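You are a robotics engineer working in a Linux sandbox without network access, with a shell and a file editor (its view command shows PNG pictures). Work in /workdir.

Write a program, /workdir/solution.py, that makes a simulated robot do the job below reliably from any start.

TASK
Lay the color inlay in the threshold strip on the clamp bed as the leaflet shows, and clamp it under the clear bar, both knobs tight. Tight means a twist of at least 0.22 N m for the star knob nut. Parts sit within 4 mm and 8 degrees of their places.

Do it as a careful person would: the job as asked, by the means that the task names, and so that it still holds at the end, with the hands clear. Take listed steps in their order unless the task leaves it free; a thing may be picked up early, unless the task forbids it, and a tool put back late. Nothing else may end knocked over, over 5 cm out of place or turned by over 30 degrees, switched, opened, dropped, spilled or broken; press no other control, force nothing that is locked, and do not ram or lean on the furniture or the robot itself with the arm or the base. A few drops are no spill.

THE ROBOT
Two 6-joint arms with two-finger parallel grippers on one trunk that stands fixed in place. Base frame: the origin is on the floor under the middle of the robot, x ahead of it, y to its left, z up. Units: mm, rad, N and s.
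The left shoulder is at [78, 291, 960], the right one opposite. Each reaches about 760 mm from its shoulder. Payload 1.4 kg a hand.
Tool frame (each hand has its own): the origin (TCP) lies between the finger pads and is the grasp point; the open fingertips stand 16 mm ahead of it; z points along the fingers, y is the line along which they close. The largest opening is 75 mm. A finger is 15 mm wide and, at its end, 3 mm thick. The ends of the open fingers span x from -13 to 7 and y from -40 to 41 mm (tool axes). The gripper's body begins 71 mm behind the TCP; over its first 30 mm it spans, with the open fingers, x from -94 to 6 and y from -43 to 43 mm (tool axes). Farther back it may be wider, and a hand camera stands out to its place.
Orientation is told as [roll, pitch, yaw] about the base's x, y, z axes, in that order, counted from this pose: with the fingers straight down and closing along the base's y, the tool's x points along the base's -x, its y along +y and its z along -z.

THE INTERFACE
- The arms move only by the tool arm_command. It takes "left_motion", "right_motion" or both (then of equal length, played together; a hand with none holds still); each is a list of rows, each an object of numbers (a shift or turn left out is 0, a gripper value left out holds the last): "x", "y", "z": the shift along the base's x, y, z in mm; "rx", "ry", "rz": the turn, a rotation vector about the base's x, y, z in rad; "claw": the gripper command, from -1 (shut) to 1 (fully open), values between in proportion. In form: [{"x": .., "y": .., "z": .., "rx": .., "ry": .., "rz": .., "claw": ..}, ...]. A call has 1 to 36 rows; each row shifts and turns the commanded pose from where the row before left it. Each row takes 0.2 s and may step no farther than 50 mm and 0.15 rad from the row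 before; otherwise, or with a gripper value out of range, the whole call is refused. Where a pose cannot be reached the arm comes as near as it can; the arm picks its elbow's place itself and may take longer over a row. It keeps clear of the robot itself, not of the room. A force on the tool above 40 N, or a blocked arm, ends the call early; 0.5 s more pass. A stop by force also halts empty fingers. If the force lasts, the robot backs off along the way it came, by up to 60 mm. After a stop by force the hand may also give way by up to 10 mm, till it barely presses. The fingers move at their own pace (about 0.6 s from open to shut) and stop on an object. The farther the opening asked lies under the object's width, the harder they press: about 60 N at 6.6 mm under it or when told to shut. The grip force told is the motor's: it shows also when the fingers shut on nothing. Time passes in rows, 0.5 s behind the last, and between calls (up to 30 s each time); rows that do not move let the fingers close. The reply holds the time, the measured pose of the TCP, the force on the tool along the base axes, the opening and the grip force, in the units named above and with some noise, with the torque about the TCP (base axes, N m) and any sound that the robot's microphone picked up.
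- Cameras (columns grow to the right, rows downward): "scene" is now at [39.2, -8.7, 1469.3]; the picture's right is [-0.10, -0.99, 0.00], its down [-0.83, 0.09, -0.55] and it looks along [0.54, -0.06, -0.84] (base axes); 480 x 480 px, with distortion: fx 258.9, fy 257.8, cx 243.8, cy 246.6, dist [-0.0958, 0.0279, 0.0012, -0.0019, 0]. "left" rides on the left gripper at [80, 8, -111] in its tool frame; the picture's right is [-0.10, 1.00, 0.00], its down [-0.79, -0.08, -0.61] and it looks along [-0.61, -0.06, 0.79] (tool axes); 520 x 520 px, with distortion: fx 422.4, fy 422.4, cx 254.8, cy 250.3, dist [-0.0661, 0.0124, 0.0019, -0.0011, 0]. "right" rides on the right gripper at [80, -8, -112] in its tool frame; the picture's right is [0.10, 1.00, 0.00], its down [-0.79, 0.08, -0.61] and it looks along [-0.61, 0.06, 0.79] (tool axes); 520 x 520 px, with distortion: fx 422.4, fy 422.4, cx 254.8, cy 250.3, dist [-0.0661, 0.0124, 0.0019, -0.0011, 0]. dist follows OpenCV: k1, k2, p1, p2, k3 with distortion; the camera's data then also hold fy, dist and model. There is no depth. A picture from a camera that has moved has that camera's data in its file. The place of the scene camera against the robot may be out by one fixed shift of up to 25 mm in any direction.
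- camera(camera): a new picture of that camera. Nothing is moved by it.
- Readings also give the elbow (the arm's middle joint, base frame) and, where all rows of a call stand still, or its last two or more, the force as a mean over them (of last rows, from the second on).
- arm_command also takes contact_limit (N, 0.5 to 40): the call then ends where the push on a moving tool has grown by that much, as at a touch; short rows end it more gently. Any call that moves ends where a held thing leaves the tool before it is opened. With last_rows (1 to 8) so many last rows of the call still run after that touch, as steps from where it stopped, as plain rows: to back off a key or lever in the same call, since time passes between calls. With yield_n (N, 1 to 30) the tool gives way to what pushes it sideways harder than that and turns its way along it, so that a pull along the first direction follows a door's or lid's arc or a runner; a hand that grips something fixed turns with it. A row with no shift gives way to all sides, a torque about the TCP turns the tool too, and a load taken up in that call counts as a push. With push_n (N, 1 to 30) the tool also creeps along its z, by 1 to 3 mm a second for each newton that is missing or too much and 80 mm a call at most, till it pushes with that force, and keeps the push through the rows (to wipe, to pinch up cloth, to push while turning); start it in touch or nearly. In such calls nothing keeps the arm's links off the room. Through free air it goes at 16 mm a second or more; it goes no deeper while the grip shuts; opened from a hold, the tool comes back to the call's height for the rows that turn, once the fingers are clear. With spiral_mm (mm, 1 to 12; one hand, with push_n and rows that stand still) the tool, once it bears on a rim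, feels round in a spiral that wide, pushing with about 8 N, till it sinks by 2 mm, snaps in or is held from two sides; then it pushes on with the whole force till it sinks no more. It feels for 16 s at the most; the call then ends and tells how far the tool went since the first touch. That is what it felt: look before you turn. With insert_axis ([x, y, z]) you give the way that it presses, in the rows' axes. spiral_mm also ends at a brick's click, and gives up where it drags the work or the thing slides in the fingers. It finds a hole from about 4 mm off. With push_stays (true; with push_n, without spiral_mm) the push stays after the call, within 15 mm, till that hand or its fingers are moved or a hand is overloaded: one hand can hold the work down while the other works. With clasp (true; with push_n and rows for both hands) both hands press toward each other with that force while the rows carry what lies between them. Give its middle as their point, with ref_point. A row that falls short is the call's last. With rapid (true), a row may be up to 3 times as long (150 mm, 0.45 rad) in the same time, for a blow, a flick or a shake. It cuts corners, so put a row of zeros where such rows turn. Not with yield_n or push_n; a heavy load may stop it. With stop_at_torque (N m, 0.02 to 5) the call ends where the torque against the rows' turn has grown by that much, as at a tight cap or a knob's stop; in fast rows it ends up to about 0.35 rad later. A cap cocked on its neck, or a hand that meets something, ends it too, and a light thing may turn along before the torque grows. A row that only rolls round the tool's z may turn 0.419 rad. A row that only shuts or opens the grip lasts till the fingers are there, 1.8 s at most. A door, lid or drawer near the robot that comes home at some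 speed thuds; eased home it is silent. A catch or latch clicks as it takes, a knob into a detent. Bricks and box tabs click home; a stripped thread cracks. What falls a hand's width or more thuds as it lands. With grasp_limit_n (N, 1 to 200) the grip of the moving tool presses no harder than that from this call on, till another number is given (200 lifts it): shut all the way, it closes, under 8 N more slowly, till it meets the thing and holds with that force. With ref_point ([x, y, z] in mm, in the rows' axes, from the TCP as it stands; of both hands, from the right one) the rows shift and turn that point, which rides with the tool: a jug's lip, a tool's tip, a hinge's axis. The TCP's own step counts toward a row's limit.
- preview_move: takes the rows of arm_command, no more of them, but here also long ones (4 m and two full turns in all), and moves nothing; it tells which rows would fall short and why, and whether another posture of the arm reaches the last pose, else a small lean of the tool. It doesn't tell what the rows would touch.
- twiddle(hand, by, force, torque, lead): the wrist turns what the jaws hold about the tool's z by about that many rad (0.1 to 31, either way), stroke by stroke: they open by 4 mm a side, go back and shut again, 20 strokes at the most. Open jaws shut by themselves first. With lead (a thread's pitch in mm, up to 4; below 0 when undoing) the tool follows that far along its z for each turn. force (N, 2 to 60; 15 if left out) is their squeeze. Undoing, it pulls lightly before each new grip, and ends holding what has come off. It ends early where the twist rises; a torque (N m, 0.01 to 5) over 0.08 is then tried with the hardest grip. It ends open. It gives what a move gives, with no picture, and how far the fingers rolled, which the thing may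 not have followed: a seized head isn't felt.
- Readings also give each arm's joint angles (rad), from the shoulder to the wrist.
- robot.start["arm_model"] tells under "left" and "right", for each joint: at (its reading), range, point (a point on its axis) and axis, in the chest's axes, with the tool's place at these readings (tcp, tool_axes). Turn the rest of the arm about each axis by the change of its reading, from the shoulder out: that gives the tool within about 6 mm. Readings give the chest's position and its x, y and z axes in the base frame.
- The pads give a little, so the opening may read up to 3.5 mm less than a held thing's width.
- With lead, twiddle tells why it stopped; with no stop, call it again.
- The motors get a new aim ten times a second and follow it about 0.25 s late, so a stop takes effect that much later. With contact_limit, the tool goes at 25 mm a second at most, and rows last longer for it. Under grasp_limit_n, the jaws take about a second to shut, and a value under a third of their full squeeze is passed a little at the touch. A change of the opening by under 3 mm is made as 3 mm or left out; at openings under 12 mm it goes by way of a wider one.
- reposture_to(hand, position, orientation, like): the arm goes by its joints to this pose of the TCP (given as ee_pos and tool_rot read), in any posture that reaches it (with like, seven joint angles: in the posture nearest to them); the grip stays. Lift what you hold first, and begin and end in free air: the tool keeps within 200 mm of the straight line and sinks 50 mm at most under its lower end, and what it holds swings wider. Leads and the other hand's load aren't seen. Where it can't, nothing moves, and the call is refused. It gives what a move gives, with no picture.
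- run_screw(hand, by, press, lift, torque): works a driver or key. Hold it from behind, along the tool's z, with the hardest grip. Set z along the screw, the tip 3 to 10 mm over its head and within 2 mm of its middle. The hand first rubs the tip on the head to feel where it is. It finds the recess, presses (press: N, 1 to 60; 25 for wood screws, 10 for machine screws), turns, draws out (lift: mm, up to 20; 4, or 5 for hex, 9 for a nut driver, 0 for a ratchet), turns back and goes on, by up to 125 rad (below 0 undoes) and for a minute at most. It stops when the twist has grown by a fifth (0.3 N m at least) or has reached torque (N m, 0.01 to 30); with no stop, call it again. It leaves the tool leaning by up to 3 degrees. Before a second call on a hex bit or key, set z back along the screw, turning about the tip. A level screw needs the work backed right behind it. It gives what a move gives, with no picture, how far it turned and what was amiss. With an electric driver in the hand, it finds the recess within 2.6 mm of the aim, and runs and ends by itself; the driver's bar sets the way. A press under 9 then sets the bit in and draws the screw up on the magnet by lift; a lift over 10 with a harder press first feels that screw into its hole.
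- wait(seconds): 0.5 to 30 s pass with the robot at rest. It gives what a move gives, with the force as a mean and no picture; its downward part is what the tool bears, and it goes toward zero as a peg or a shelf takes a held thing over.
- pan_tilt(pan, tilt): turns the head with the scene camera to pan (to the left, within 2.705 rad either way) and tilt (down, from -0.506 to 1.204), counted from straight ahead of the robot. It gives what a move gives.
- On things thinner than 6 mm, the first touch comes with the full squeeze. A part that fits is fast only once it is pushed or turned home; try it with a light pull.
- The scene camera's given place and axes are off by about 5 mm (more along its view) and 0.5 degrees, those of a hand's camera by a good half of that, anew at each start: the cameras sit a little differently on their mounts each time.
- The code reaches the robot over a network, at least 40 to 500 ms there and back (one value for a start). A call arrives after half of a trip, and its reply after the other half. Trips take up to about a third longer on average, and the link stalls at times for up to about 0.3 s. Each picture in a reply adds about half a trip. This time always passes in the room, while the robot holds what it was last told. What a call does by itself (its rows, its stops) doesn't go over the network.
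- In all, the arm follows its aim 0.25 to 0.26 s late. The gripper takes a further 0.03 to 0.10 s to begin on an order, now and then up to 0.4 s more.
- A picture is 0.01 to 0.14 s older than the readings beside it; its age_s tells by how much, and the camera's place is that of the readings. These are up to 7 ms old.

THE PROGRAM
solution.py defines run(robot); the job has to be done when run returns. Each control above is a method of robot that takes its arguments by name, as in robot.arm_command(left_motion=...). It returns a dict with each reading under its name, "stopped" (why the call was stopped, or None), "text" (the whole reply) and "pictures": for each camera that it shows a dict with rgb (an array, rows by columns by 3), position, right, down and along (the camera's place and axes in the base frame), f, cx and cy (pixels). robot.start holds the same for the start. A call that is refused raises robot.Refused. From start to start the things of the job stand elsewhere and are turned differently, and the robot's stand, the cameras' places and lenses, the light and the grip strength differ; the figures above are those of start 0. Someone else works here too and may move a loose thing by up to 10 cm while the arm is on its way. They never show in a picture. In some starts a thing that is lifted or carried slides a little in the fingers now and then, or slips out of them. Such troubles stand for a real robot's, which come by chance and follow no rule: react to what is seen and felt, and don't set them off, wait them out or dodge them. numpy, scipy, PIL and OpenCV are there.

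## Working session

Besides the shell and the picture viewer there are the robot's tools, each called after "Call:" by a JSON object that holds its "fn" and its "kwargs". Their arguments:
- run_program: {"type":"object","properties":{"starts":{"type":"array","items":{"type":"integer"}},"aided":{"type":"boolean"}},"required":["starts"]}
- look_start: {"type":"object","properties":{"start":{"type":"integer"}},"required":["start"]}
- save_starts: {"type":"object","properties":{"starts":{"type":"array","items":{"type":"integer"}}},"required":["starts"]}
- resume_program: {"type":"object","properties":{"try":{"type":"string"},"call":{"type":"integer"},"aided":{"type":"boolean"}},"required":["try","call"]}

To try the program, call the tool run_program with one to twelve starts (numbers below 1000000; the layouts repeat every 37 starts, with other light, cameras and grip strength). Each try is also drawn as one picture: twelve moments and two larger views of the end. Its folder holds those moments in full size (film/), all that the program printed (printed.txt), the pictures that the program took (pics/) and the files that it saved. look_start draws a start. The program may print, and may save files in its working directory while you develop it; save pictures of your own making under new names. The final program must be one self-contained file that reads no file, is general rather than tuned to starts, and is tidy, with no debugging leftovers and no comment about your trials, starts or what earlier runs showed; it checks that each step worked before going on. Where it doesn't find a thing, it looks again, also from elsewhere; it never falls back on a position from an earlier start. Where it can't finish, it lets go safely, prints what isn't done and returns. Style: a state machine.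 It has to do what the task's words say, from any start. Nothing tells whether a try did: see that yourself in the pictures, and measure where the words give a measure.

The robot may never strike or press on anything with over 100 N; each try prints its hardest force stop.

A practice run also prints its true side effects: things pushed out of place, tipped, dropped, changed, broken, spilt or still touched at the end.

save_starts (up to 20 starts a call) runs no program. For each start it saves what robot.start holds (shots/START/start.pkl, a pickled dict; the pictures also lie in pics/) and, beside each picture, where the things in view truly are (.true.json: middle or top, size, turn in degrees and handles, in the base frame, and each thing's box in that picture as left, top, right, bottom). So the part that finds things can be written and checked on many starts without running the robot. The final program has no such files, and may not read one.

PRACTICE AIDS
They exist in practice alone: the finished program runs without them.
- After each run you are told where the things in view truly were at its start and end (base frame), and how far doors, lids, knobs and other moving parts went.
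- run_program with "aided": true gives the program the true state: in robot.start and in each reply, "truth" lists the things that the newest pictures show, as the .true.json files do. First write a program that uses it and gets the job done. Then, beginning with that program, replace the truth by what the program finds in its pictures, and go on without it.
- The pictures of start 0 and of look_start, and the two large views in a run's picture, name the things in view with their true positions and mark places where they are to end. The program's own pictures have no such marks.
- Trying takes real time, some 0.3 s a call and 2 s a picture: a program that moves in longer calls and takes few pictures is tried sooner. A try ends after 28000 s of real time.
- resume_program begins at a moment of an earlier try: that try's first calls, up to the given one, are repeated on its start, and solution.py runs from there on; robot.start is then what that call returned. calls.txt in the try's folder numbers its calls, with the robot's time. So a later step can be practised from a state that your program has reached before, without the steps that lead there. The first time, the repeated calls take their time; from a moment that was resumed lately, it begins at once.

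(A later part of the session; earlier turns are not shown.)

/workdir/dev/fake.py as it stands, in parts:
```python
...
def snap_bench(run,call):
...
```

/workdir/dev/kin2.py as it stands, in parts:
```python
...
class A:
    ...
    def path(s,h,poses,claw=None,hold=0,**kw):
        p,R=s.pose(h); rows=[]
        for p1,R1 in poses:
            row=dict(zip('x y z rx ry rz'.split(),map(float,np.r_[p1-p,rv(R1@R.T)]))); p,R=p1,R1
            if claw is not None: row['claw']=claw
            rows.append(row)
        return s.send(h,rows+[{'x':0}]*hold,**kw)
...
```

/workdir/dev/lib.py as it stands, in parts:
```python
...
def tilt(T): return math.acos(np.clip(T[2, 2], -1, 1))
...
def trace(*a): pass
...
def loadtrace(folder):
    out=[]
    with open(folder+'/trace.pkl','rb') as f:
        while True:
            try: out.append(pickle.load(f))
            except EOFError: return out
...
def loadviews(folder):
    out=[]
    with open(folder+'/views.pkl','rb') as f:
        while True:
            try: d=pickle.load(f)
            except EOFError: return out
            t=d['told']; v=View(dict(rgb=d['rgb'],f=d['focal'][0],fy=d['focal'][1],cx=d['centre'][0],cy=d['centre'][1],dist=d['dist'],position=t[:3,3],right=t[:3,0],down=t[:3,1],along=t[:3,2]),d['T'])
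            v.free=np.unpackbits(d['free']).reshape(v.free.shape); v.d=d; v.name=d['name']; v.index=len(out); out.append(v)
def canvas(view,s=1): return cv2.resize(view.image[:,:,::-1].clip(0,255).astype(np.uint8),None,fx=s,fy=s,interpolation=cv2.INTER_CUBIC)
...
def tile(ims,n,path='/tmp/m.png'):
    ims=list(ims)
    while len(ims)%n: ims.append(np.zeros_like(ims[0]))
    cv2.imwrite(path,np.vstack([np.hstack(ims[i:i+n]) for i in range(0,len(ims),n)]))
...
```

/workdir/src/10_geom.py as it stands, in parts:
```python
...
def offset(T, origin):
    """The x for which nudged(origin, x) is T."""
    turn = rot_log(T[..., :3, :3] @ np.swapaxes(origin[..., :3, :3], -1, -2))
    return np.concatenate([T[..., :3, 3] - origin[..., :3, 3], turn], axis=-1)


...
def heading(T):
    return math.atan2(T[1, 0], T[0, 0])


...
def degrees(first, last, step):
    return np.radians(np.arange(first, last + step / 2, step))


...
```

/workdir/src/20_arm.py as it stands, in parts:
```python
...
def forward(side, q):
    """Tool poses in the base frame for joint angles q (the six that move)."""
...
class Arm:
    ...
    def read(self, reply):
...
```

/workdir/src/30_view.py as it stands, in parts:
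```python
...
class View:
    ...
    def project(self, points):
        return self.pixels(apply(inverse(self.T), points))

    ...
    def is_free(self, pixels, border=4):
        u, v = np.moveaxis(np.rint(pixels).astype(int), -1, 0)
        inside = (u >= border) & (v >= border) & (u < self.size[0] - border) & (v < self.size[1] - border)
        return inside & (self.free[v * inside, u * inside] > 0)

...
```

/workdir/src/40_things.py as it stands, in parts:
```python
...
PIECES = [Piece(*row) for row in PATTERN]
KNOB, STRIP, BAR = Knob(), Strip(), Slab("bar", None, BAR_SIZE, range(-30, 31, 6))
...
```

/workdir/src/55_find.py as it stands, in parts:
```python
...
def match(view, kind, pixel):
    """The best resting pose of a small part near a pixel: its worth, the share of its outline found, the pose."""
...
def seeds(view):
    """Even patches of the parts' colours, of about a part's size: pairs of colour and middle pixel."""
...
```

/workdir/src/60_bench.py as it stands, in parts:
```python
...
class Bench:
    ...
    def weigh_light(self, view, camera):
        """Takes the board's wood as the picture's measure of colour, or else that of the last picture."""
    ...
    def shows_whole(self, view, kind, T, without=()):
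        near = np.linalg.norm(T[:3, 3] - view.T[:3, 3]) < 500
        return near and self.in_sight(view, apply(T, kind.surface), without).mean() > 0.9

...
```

```bash
cd /workdir && cat > /tmp/u4.py <<'E'
exec(open('dev/fake.py').read())
np.set_printoptions(precision=3,suppress=True,linewidth=170)
for d in loadtrace('runs/053_start66'):
    if d['name']=='left' and (599<d['call']<608 or 733<d['call']<741 or 775<d['call']<783 or 720<d['call']<733):
        print(d['call'],'aim',d['aim'][1:4],'q',d['q'][1:4],'j',d['j'][1:4],np.round(offset(forward(-1,d['q']),forward(-1,d['aim']))[:3],1))
import os
rows=[]
for r in glob.glob('runs/05[23]_*')+glob.glob('runs/049_*'):
    if os.path.exists(r+'/trace.pkl'):
        rows+=[(d['aim'][2],d['q'][2],d['j'][2]) for d in loadtrace(r) if d['aim'][2]<1.0]
rows=np.array(rows)
for lo in np.arange(0.2,1.0,0.05):
    m=(rows[:,0]>=lo)&(rows[:,0]<lo+0.05)
    if m.any(): print(round(lo,2),m.sum(),np.percentile(rows[m,1]-rows[m,0],[5,50,95]),np.percentile(rows[m,1],[0,50]))
E
python3 /tmp/u4.py
```

```text
600 aim [1.156 0.825 0.936] q [0.785 1.398 0.763] j [0.784 1.398 0.764] [-108.7   68.   -24.3]
601 aim [1.156 0.825 0.936] q [1.043 0.907 0.899] j [1.044 0.904 0.901] [-4.7 -2.2 33.5]
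602 aim [1.156 0.825 0.936] q [1.122 0.876 0.914] j [1.121 0.88  0.911] [-3.5  0.9  3. ]
603 aim [1.21  0.822 0.894] q [1.167 0.883 0.867] j [1.166 0.887 0.866] [-4.4 -0.4  5.4]
605 aim [1.234 0.792 0.923] q [1.192 0.865 0.885] j [1.192 0.864 0.885] [-4.8 -0.4  2.7]
606 aim [1.236 0.792 0.928] q [1.187 0.88  0.876] j [1.19  0.876 0.88 ] [-4.5  0.3  2.3]
607 aim [1.239 0.792 0.937] q [1.193 0.876 0.892] j [1.192 0.88  0.89 ] [-5.   1.2  1.3]
721 aim [1.268 0.792 0.897] q [1.223 0.845 0.867] j [1.223 0.843 0.867] [-1.1 -1.4 11.5]
722 aim [1.278 0.77  0.96 ] q [1.234 0.827 0.881] j [1.236 0.824 0.883] [ 8.3 -1.6  9.2]
723 aim [1.362 0.593 1.118] q [1.302 0.667 1.03 ] j [1.3   0.672 1.026] [ 9.6 -1.4 13. ]
724 aim [1.396 0.527 1.156] q [1.336 0.593 1.09 ] j [1.335 0.593 1.091] [ 6.2 -4.3 17.4]
725 aim [1.387 0.528 1.131] q [1.326 0.624 1.063] j [1.326 0.623 1.065] [-0.  -3.6 10.6]
726 aim [1.361 0.578 1.095] q [1.315 0.651 1.037] j [1.312 0.656 1.033] [ 0.6 -2.9  8.2]
728 aim [1.351 0.606 1.069] q [1.303 0.683 1.01 ] j [1.302 0.684 1.009] [-0.1 -3.1  7.9]
729 aim [1.351 0.606 1.069] q [1.302 0.683 1.01 ] j [1.302 0.684 1.009] [ 0.6 -1.8  7.7]
730 aim [1.351 0.606 1.069] q [1.302 0.684 1.009] j [1.302 0.684 1.009] [ 0.6 -1.7  7.6]
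731 aim [1.269 0.567 1.153] q [1.24  0.648 1.113] j [1.239 0.649 1.112] [-5.2  1.  -6.5]
732 aim [1.269 0.567 1.153] q [1.23  0.663 1.1  ] j [1.23  0.663 1.098] [-4.4  1.6 -5. ]
734 aim [1.267 0.549 1.187] q [1.226 0.638 1.14 ] j [1.223 0.642 1.136] [-3.8  1.5 -1.5]
736 aim [1.339 0.573 1.128] q [1.283 0.663 1.083] j [1.283 0.665 1.082] [-2.4  2.2  6.2]
737 aim [1.349 0.585 1.115] q [1.298 0.671 1.062] j [1.295 0.677 1.059] [-0.7  2.   4.8]
738 aim [1.329 0.585 1.122] q [1.283 0.69  1.052] j [1.285 0.688 1.054] [-1.9  2.5 -3.3]
739 aim [1.35  0.585 1.133] q [1.298 0.668 1.068] j [1.3   0.667 1.07 ] [2.2 0.8 5.2]
740 aim [1.333 0.585 1.134] q [1.295 0.657 1.083] j [1.295 0.656 1.086] [0.4 1.5 0.6]
776 aim [1.087 0.75  0.875] q [1.037 0.762 0.928] j [1.038 0.759 0.93 ] [-24.3   0.4  27.2]
777 aim [1.087 0.75  0.875] q [1.05  0.805 0.848] j [1.051 0.806 0.848] [-2.9  1.4  4.3]
779 aim [1.145 0.782 0.8  ] q [1.113 0.834 0.779] j [1.114 0.831 0.782] [-3.3  2.1  3. ]
780 aim [1.149 0.795 0.778] q [1.119 0.841 0.759] j [1.121 0.84  0.761] [-2.7  1.9  3.3]
781 aim [1.16  0.817 0.742] q [1.131 0.851 0.734] j [1.131 0.852 0.733] [-2.6  0.7  5.9]
782 aim [1.145 0.817 0.742] q [1.129 0.857 0.726] j [1.129 0.857 0.726] [-4.3  1.8 -2.8]
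0.3 3 [0.015 0.045 0.052] [0.358 0.392]
0.35 2 [0.033 0.043 0.053] [0.429 0.44 ]
0.4 9 [-0.158 -0.016  0.084] [0.24  0.427]
0.45 32 [-0.033  0.02   0.082] [0.354 0.515]
0.5 62 [-0.052  0.019  0.084] [0.427 0.557]
0.55 134 [-0.037  0.021  0.098] [0.487 0.598]
0.6 169 [-0.028  0.006  0.077] [0.55 0.64]
0.65 232 [-0.033  0.007  0.062] [0.623 0.685]
0.7 447 [-0.031 -0.     0.037] [0.619 0.726]
0.75 625 [-0.03   0.005  0.051] [0.696 0.785]
0.8 1053 [-0.023  0.006  0.049] [0.735 0.833]
0.85 1358 [-0.023  0.     0.034] [0.811 0.877]
0.9 1322 [-0.024 -0.001  0.037] [0.776 0.923]
0.95 1302 [-0.03   0.002  0.032] [0.819 0.979]
```

```bash
cd /workdir && sed -n 1,200p src/55_find.py
```

```text
# ----------------------------------------------------------------- finding loose parts

BOARD_LOW, BOARD_HIGH = np.array([-175.0, -400.0]), np.array([135.0, 400.0])
ROOM_LOW, ROOM_HIGH = np.array([-225.0, -540.0]), np.array([245.0, 540.0])
BARE_WOOD = np.array([(x, y, 0) for x in range(-170, 131, 10) for y in range(-395, 396, 10)
                      if abs(x) > 65 or abs(y) > 190])
TURNS = degrees(0, 337.5, 22.5)
SHIFTS = np.array([(u, v) for u in range(-14, 15) for v in range(-14, 15)
                   if (u + v) % 2 == 0 and math.hypot(u, v) < 14.5])
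TIPS = np.radians([0 * UP, *(tip * axis for tip in (-42, -26, -11, 11, 26, 42) for axis in np.eye(3)[:2])])
MAP_CELL = 3.0


def off_board(points):
    """How far points lie outside the board's outline, below zero inside."""
    return np.maximum(BOARD_LOW - points[..., :2], points[..., :2] - BOARD_HIGH).max(axis=-1)


def nearest_edge(point):
    """The way out over the edge of the board that is nearest to the point."""
    k = np.argmax(np.r_[BOARD_LOW - point[:2], point[:2] - BOARD_HIGH])
    return np.eye(3)[k % 2] * (1 if k > 1 else -1)


def unrest(kind, T):
    """By how many mm a pose fails to be one of rest on the board, on the table or leaning from one to the other."""
    cloud = apply(T, kind.rim)
    outside, z = off_board(cloud), cloud[..., 2]
    to_board = np.where(z < 0, np.maximum(outside, z), np.hypot(np.maximum(outside, 0), z)).min(axis=-1)
    to_table = z.min(axis=-1) - TABLE
    level = (T[..., None, 2, :3] * kind.rests[:, 2]).sum(-1).max(axis=-1) > 0.9995
    overhang = np.maximum(off_board(T[..., :3, 3] + T[..., :3, :3] @ kind.middle), 0)
    lying = np.minimum(np.hypot(to_board, overhang), np.hypot(to_table, np.minimum(to_board, 0)))
    return np.where(level, lying, np.hypot(to_board, to_table))


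def lyings(kind, point, rests, yaws, tips):
    """Poses in which the kind might rest with its middle over the point.

    It tips about the board's edge, or about one of its own edges that face out most.
    """
    outside, near = off_board(point), kind.radius + 12
    ways = [(0, 0.0, 0)] * int(outside < near) + [(0, TABLE, 0)] * int(outside > -near)
    hinges = range(3 if kind in PIECES else 1 + kind.long)
    ways += [(tip, TABLE, hinge) for tip in tips for hinge in hinges if abs(outside) < near]
    rest, yaw, way = grid(rests, yaws, range(len(ways)))
    tip, level, hinge = np.array(ways)[way].T
    R, out = rot_z(yaw) @ kind.rests[rest], nearest_edge(point)
    faces = kind.solids[0].planes[:, :3] @ np.swapaxes(R, 1, 2)
    own = faces[np.arange(len(R)), np.argsort(faces @ out, axis=1)[np.arange(len(R)), -hinge.astype(int)]]
    R = rot_exp(tip[:, None] * unit(np.cross(UP, np.where(hinge[:, None] > 0, own, out)))) @ R
    p = point - R @ kind.middle
    p[:, 2] = level - (R[:, 2] @ kind.corners.T).min(axis=1)
    keep = (hinge == 0) | (abs(own @ out - 0.8) < 0.185) | kind.long
    return pose(p, R)[keep], rest[keep]


class Patch:
    """Part of a picture at about a pixel a mm, with a map of the edges that face each way."""

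    HALF = 50

    def __init__(self, view, kind, pixel, covers=()):
        self.view, self.kind, self.pixel, self.covers = view, kind, pixel, covers
        self.ray = unit(view.T[:3, :3] @ view.rays([pixel])[0])
        self.scale = view.focal[0] / np.linalg.norm(view.on_level([pixel], 6)[0] - view.T[:3, 3])
        steps = np.arange(-self.HALF, self.HALF + 1.0)
        at = pixel + self.scale * np.stack(np.meshgrid(steps, steps), axis=-1)
        colours = view.sample(at, cv2.GaussianBlur(view.image, (0, 0), 0.6 * self.scale))
        self.free = view.is_free(at)
        self.like = kind.likeness(colours, view.wood).astype(np.float32)
        down, right = np.gradient(hues(colours) * (2, 2, 1), axis=(0, 1))
        self.maps = []
        for c, s in zip(np.cos(TURNS), np.sin(TURNS)):
            across, along = (np.linalg.norm(a * right + b * down, axis=-1) for a, b in ((c, s), (-s, c)))
            inside = np.roll(self.like, (round(2.6 * s), round(2.6 * c)), axis=(0, 1))
            edge = across - 0.7 * along
            edge = np.clip(1.35 * edge / np.maximum(cv2.dilate(edge, np.ones((3, 3))), 0.13), 0, 1)
            self.maps.append(np.where(self.free, edge * inside, 0.45))
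        self.maps = np.array(self.maps, np.float32)

    def aimed(self, T, rest, shifts):
        """The poses slid level so that their crowns show at the shifts from the patch's centre."""
        crown = apply(T, self.kind.crowns[rest][:, None])[:, 0]
        return shifted(T, self.view.on_level(self.pixel + self.scale * shifts, crown[:, 2]) - crown)

    def scores(self, T, shifts):
        """For each pose and shift: the worth of the outline that is found, and its share of the whole."""
        points, tangents, a, b, lengths = (np.vstack([getattr(solid, name) for solid in self.kind.edged])
                                           for name in ("points", "tangents", "face_a", "face_b", "lengths"))
        sight, up = -self.ray @ T[:, :3, :3], T[:, 2, :3]
        seen_a, seen_b = sight @ a.T > 0.1, sight @ b.T > 0.1
        at, ahead, out = ((self.view.project(apply(T, p)) - self.pixel) / self.scale
                          for p in (points, points + tangents, points + a + b))
        along = ahead - at
        weight = (seen_a | seen_b) * np.linalg.norm(along, axis=-1) * lengths[:, 0] / 4
        weight *= np.where(np.minimum(up @ a.T, up @ b.T) < -0.7, 0.4, 1)
        weight *= np.where(seen_a & seen_b, np.clip(abs(up @ (a - b).T), 0.3, 1) ** 2, 1)
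        if self.covers:
            placed = apply(T, points).reshape(-1, 3)
            weight *= unhidden(placed, self.view.T[:3, 3], self.covers, 0.0, 3.0).reshape(weight.shape)
        if self.kind is KNOB:
            hub_end = (self.view.project(T[:, None, :3, 3]) - self.pixel) / self.scale
            weight *= (np.linalg.norm(at - hub_end, axis=-1) > HUB_RADIUS + 5) | (sight[:, 2:] > 0)
        across = along[..., ::-1] * (1, -1)
        across *= np.sign((across * (out - at)).sum(-1, keepdims=True))
        turn = np.rint(np.arctan2(across[..., 1], across[..., 0]) / TURNS[1]).astype(int) % len(TURNS)
        size, room = 2 * self.HALF + 1, self.HALF - abs(shifts).max()
        u, v = np.moveaxis(np.clip(np.rint(at), -room, room).astype(int) + self.HALF, -1, 0)
        cells, steps = (turn * size + v) * size + u, shifts @ (1, size)
        found = np.array([w @ self.maps.ravel()[c[:, None] + steps] for w, c in zip(weight.astype(np.float32), cells)])
        whole = weight.sum(axis=1, keepdims=True)
        return found - 0.45 * whole, found / (whole + 1e-6)


def thing_outline(kind, T=None, covers=()):
    """The outline for fit_edges of a loose part, less what the covers hide of it near pose T."""

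    def outline(view, eye, reach):
        def alike(inside, outside):
            return kind.likeness(inside, view.wood)

        def tinted(inside, outside):
            return logistic(60 * (view.tint(inside) - view.tint(outside) - 0.03))

        for solid in kind.edged:
            creases = kind not in (BAR, KNOB) and reach < 5
            points, tangents, out = edge_points(solid, eye, creases, 0.25 * (kind in PIECES))
            keep = unhidden(points, eye, [(s, np.eye(4)) for s in kind.solids if s is not solid], 0.0, 1.0)
            keep &= unhidden(points, eye, [(s, inverse(T) @ place) for s, place in covers], 1.5, 3.5)
            yield points[keep], tangents[keep], out[keep], alike if kind.colour else tinted

    return outline


def best_fit(views, kind, starts, doubt, covers, reach):
    """Fits a thing from each starting pose, searching near and far; keeps the fit that finds most of its outline."""
    fits = [fit_edges(views, T, thing_outline(kind, T, covers), doubt, reaches)
            for T in starts for reaches in ((3, 2, 2), narrowing(reach))]
    return max(fits, key=lambda fit: fit.count * fit.share)


def unhidden(points, eye, covers, margin, lift):
    """Which points eye can see past the covers, once they are lifted a little toward it."""
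    keep = np.ones(len(points), bool)
    lifted = points + lift * unit(eye - points)
    for solid, T in covers:
        back = inverse(T)
        keep &= ~solid.hides(apply(back, eye), apply(back, lifted), margin)
    return keep


def resting_doubt(kind, T, reach=3.0):
    """How far off a resting pose may be: little in height and tilt unless it leans."""
    tips = np.full(2, 0.003)
    if (kind.rests[:, 2] @ T[2, :3]).max() < 0.9995:
        tips = 0.5 / kind.radius + 0.025 * abs(np.cross(UP, nearest_edge(T[:3, 3]))[:2])
    return spread(reach, reach, 0.3 + 10 * tips.max(), *tips, reach / kind.radius)


def match(view, kind, pixel):
    """The best resting pose of a small part near a pixel: its worth, the share of its outline found, the pose."""
    patch, point = Patch(view, kind, pixel), view.on_level([pixel], 6)[0]
    best = (-math.inf, 0.0, None)
    for rests, yaws in (([0], np.arange(0, kind.period, 0.1)), (range(1, len(kind.rests)), degrees(0, 352.5, 7.5))):
        T, rest = lyings(kind, point, rests, yaws, degrees(14, 46, 4))
        T = patch.aimed(T, rest, np.zeros((len(T), 2)))
        misses = unrest(kind, T)
        likely = misses < max(4.5, misses.min() + 1)
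        T, rest = T[likely], rest[likely]
        worth = patch.scores(T, SHIFTS)[0]
        T = patch.aimed(T, rest, SHIFTS[worth.argmax(axis=1)])
        worth = worth.max(axis=1) - np.maximum(unrest(kind, T) - 0.5, 0)
        for _ in range(4):
            k = worth.argmax()
            worth[(T[:, :3, :3] * T[k, :3, :3]).sum(axis=(1, 2)) > 2.9] -= 1.0
            worth[k] = -math.inf
            fitted = fit_edges([view], T[k], thing_outline(kind), resting_doubt(kind, T[k]), (3, 2, 2)).T
            value, share = (float(a[0, 0]) for a in patch.scores(fitted[None], np.zeros((1, 2), int)))
            value -= max(unrest(kind, fitted) - 0.5, 0) + 1.5 * (rest[k] > 0)
            if kind is KNOB and abs(fitted[2, 2]) > 0.7:
                end = view.project(apply(fitted, lathe([(6, KNOB_HEIGHT * (fitted[2, 2] > 0))])))
                value -= 6 * abs(kind.likeness(view.sample(end[None]), view.wood).mean() - (fitted[2, 2] > 0))
            best = max(best, (value, share, fitted), key=lambda found: found[0])
        if best[1] > 0.8 and off_board(point) < -10:
            break
    return best


class Relief:
    """The heights of the bed, of what is laid on it and of the board round it, on a grid of millimetres."""

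    LOW, SIZE = np.array([-130, -250]), (260, 500)

    def __init__(self, bodies):
        self.heights = np.zeros(self.SIZE, np.float32)
        placed = [apply(T, solid.corners) + solid.fillet * UP for solid, T in bodies]
        for corners in sorted(placed, key=lambda corners: corners[:, 2].max()):
```

```bash
cd /workdir && sed -n '/^def seeds/,/^def /p' src/55_find.py; cat > /tmp/u5.py <<'E'
exec(open('dev/fake.py').read())
b=snap_bench('053_start73',653); V=loadviews('runs/053_start73'); P=np.array([-198,365.5,5.3]); ims=[]
for v in V[1:234]:
    px=v.project(P)
    if v.name=='left' and v.is_free(px) and (v.T[:3,2]@(P-v.T[:3,3]))>0:
        b.weigh_light(v,v.name)
        s=[(c,p) for c,p in seeds(v) if np.linalg.norm(p-px)<45]
        out=[]
        for c,p in s:
            if c==KNOB.colour:
                w,sh,T=match(v,KNOB,p); w2,sh2,_=match(v,PIECES[0],p); out.append((np.round(p-px),round(w,1),round(sh,2),round(np.degrees(tilt(T))),round(np.degrees(heading(T))),b.shows_whole(v,KNOB,T),'piece',round(w2,1),round(sh2,2)))
        print(v.index,px,round(np.linalg.norm(P-v.T[:3,3])),[c for c,p in s],out)
        im=cv2.copyMakeBorder(canvas(v),60,60,60,60,0); u,w=np.rint(px).astype(int); c=cv2.resize(im[w:w+120,u:u+120],None,fx=2,fy=2); cv2.putText(c,str(v.index),(3,15),0,0.5,(0,255,255)); ims.append(c)
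tile(ims,6)
E
python3 /tmp/u5.py
```

```text
def seeds(view):
    """Even patches of the parts' colours, of about a part's size: pairs of colour and middle pixel."""
    smooth = hues(cv2.GaussianBlur(view.image, (0, 0), 1.0)) - view.wood
    names = list(HUES)
    label = np.argmin([(((smooth - HUES[name]) * HUE_WEIGHTS) ** 2).sum(-1) for name in names], axis=0)
    even = np.linalg.norm(np.gradient(smooth[..., 2]), axis=0) < 0.06
    masks = [(piece.colour, (label == names.index(piece.colour)) & even) for piece in PIECES]
    dark = (label == names.index("black")).astype(np.uint8) & view.free
    hollows = np.zeros_like(dark)
    for contour in cv2.findContours(cv2.morphologyEx(dark, cv2.MORPH_OPEN, np.ones((2, 2), np.uint8)),
                                    cv2.RETR_EXTERNAL, cv2.CHAIN_APPROX_SIMPLE)[0]:
        if len(contour) > 8 and np.ptp(contour, axis=0).max() < 150:
            cv2.fillConvexPoly(hollows, cv2.convexHull(contour), 1)
    found = []
    for colour, mask in masks + [("black", hollows > dark)]:
        mask = cv2.morphologyEx(mask.astype(np.uint8) & view.free, cv2.MORPH_OPEN, np.ones((4, 4), np.uint8))
        _, _, stats, middles = cv2.connectedComponentsWithStats(mask, connectivity=4)
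        for (_, _, width, height, area), pixel in zip(stats[1:], middles[1:]):
            point = view.on_level([pixel], 6)[0]
            size = np.linalg.norm(point - view.T[:3, 3]) / view.focal[0]
            inside = np.all(point[:2] > ROOM_LOW) and np.all(point[:2] < ROOM_HIGH)
            if inside and size < 1.25 and area * size ** 2 > 70 and max(width, height) * size < 70:
                found.append((-area, colour, pixel))
    return [(colour, pixel) for _, colour, pixel in sorted(found, key=lambda seed: seed[0])]


def slab_map(views, kind):
6 [288.2  17. ] 352 ['black', 'black', 'black', 'black', 'black'] [(array([-18.,  23.]), np.float64(-0.5), 0.48, 62, 166, np.False_, 'piece', np.float64(-0.2), 0.44), (array([ 5., -7.]), np.float64(3.5), 0.57, 90, 107, np.False_, 'piece', np.float64(6.4), 0.63), (array([-21.,  -5.]), np.float64(3.2), 0.56, 90, -91, np.False_, 'piece', np.float64(7.5), 0.66), (array([13., 20.]), np.float64(-2.2), 0.43, 62, 140, np.False_, 'piece', np.float64(-0.6), 0.48), (array([4., 4.]), np.float64(3.6), 0.57, 90, 96, np.False_, 'piece', np.float64(5.8), 0.68)]
16 [344.1 126.9] 401 ['black', 'black'] [(array([  4., -24.]), np.float64(0.5), 0.5, 90, -9, np.True_, 'piece', np.float64(4.5), 0.65), (array([  0., -10.]), np.float64(4.7), 0.62, 62, 32, np.True_, 'piece', np.float64(7.1), 0.73)]
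144 [371.1  96.6] 400 ['black', 'black', 'black'] [(array([  2., -24.]), np.float64(0.5), 0.47, 0, 18, np.True_, 'piece', np.float64(4.3), 0.65), (array([  0., -11.]), np.float64(5.3), 0.63, 90, -83, np.True_, 'piece', np.float64(5.9), 0.69), (array([-19.,  13.]), np.float64(0.9), 0.51, 62, -1, np.True_, 'piece', np.float64(2.7), 0.61)]
147 [209.9  29. ] 364 ['black', 'black', 'black'] [(array([ -5., -12.]), np.float64(5.5), 0.62, 90, -84, np.True_, 'piece', np.float64(5.8), 0.71), (array([22., 11.]), np.float64(2.1), 0.53, 90, 113, np.False_, 'piece', np.float64(2.4), 0.61), (array([16., -9.]), np.float64(4.8), 0.6, 90, 106, np.True_, 'piece', np.float64(6.0), 0.66)]
153 [131.  144.1] 422 ['black'] [(array([ -2., -10.]), np.float64(4.6), 0.61, 90, -84, np.True_, 'piece', np.float64(6.2), 0.72)]
170 [107.4  75. ] 303 ['black', 'black'] [(array([ -1., -23.]), np.float64(4.4), 0.59, 90, 86, np.True_, 'piece', np.float64(5.8), 0.65), (array([-17.,  12.]), np.float64(5.6), 0.61, 90, -88, np.True_, 'piece', np.float64(7.2), 0.7)]
177 [159.  202.8] 334 ['black', 'black'] [(array([26., -8.]), np.float64(0.5), 0.51, 62, 147, np.True_, 'piece', np.float64(1.7), 0.55), (array([  0., -16.]), np.float64(4.9), 0.64, 90, -82, np.False_, 'piece', np.float64(6.1), 0.77)]
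178 [ 29.9 168.3] 351 ['black', 'black'] [(array([-21., -39.]), np.float64(1.9), 0.53, 90, -164, np.False_, 'piece', np.float64(1.8), 0.54), (array([30.,  4.]), np.float64(-7.2), 0.37, 62, -119, np.True_, 'piece', np.float64(-3.5), 0.32)]
189 [495.9 204.6] 312 ['black', 'black', 'black', 'black'] [(array([-5., 15.]), np.float64(4.9), 0.61, 90, 92, np.True_, 'piece', np.float64(0.8), 0.54), (array([-32.,   6.]), np.float64(-3.5), 0.43, 0, 31, np.True_, 'piece', np.float64(0.1), 0.51), (array([ -8., -19.]), np.float64(1.0), 0.52, 90, -76, np.True_, 'piece', np.float64(6.1), 0.73), (array([  4., -10.]), np.float64(5.7), 0.63, 90, -75, np.False_, 'piece', np.float64(6.0), 0.72)]
198 [383.5 151.6] 274 ['black'] [(array([ -6., -18.]), np.float64(7.1), 0.69, 90, 90, np.True_, 'piece', np.float64(8.2), 0.8)]
207 [236.5  63.7] 253 ['black', 'black', 'black', 'black'] [(array([-15.,  26.]), np.float64(4.8), 0.61, 90, 99, np.True_, 'piece', np.float64(1.1), 0.49), (array([ 26., -17.]), np.float64(5.9), 0.64, 90, -86, np.True_, 'piece', np.float64(7.5), 0.83), (array([-17., -25.]), np.float64(-1.3), 0.46, 66, -3, np.True_, 'piece', np.float64(11.2), 0.86), (array([9., 0.]), np.float64(4.6), 0.61, 90, -82, np.True_, 'piece', np.float64(9.7), 0.81)]
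223 [371.4 102.8] 401 ['black', 'black', 'black', 'black'] [(array([  2., -24.]), np.float64(0.1), 0.45, 0, 35, np.True_, 'piece', np.float64(4.2), 0.63), (array([  0., -11.]), np.float64(4.7), 0.62, 62, 29, np.True_, 'piece', np.float64(5.4), 0.7), (array([-19.,  12.]), np.float64(0.6), 0.51, 62, -1, np.True_, 'piece', np.float64(2.7), 0.61), (array([26., 10.]), np.float64(1.6), 0.53, 62, 18, np.True_, 'piece', np.float64(1.2), 0.55)]
226 [209.3  30.5] 363 ['black', 'black', 'black', 'black'] [(array([26., 12.]), np.float64(1.6), 0.53, 62, 21, np.True_, 'piece', np.float64(1.3), 0.6), (array([ -5., -13.]), np.float64(5.6), 0.62, 90, -84, np.True_, 'piece', np.float64(6.4), 0.69), (array([16., -8.]), np.float64(3.5), 0.58, 62, 154, np.False_, 'piece', np.float64(4.9), 0.65), (array([  1., -26.]), np.float64(2.8), 0.56, 90, -74, np.True_, 'piece', np.float64(3.8), 0.54)]
232 [131.  146.1] 422 ['black', 'black'] [(array([ -0., -10.]), np.float64(5.5), 0.64, 90, -84, np.True_, 'piece', np.float64(5.0), 0.68), (array([-8.,  6.]), np.float64(6.2), 0.64, 90, 96, np.True_, 'piece', np.float64(5.2), 0.68)]
233 [252.5 116. ] 191 ['black', 'black'] [(array([ -2., -17.]), np.float64(1.3), 0.53, 90, -88, np.True_, 'piece', np.float64(-0.3), 0.49), (array([-22.,  19.]), np.float64(-2.0), 0.44, 62, -8, np.True_, 'piece', np.float64(3.7), 0.62)]
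```

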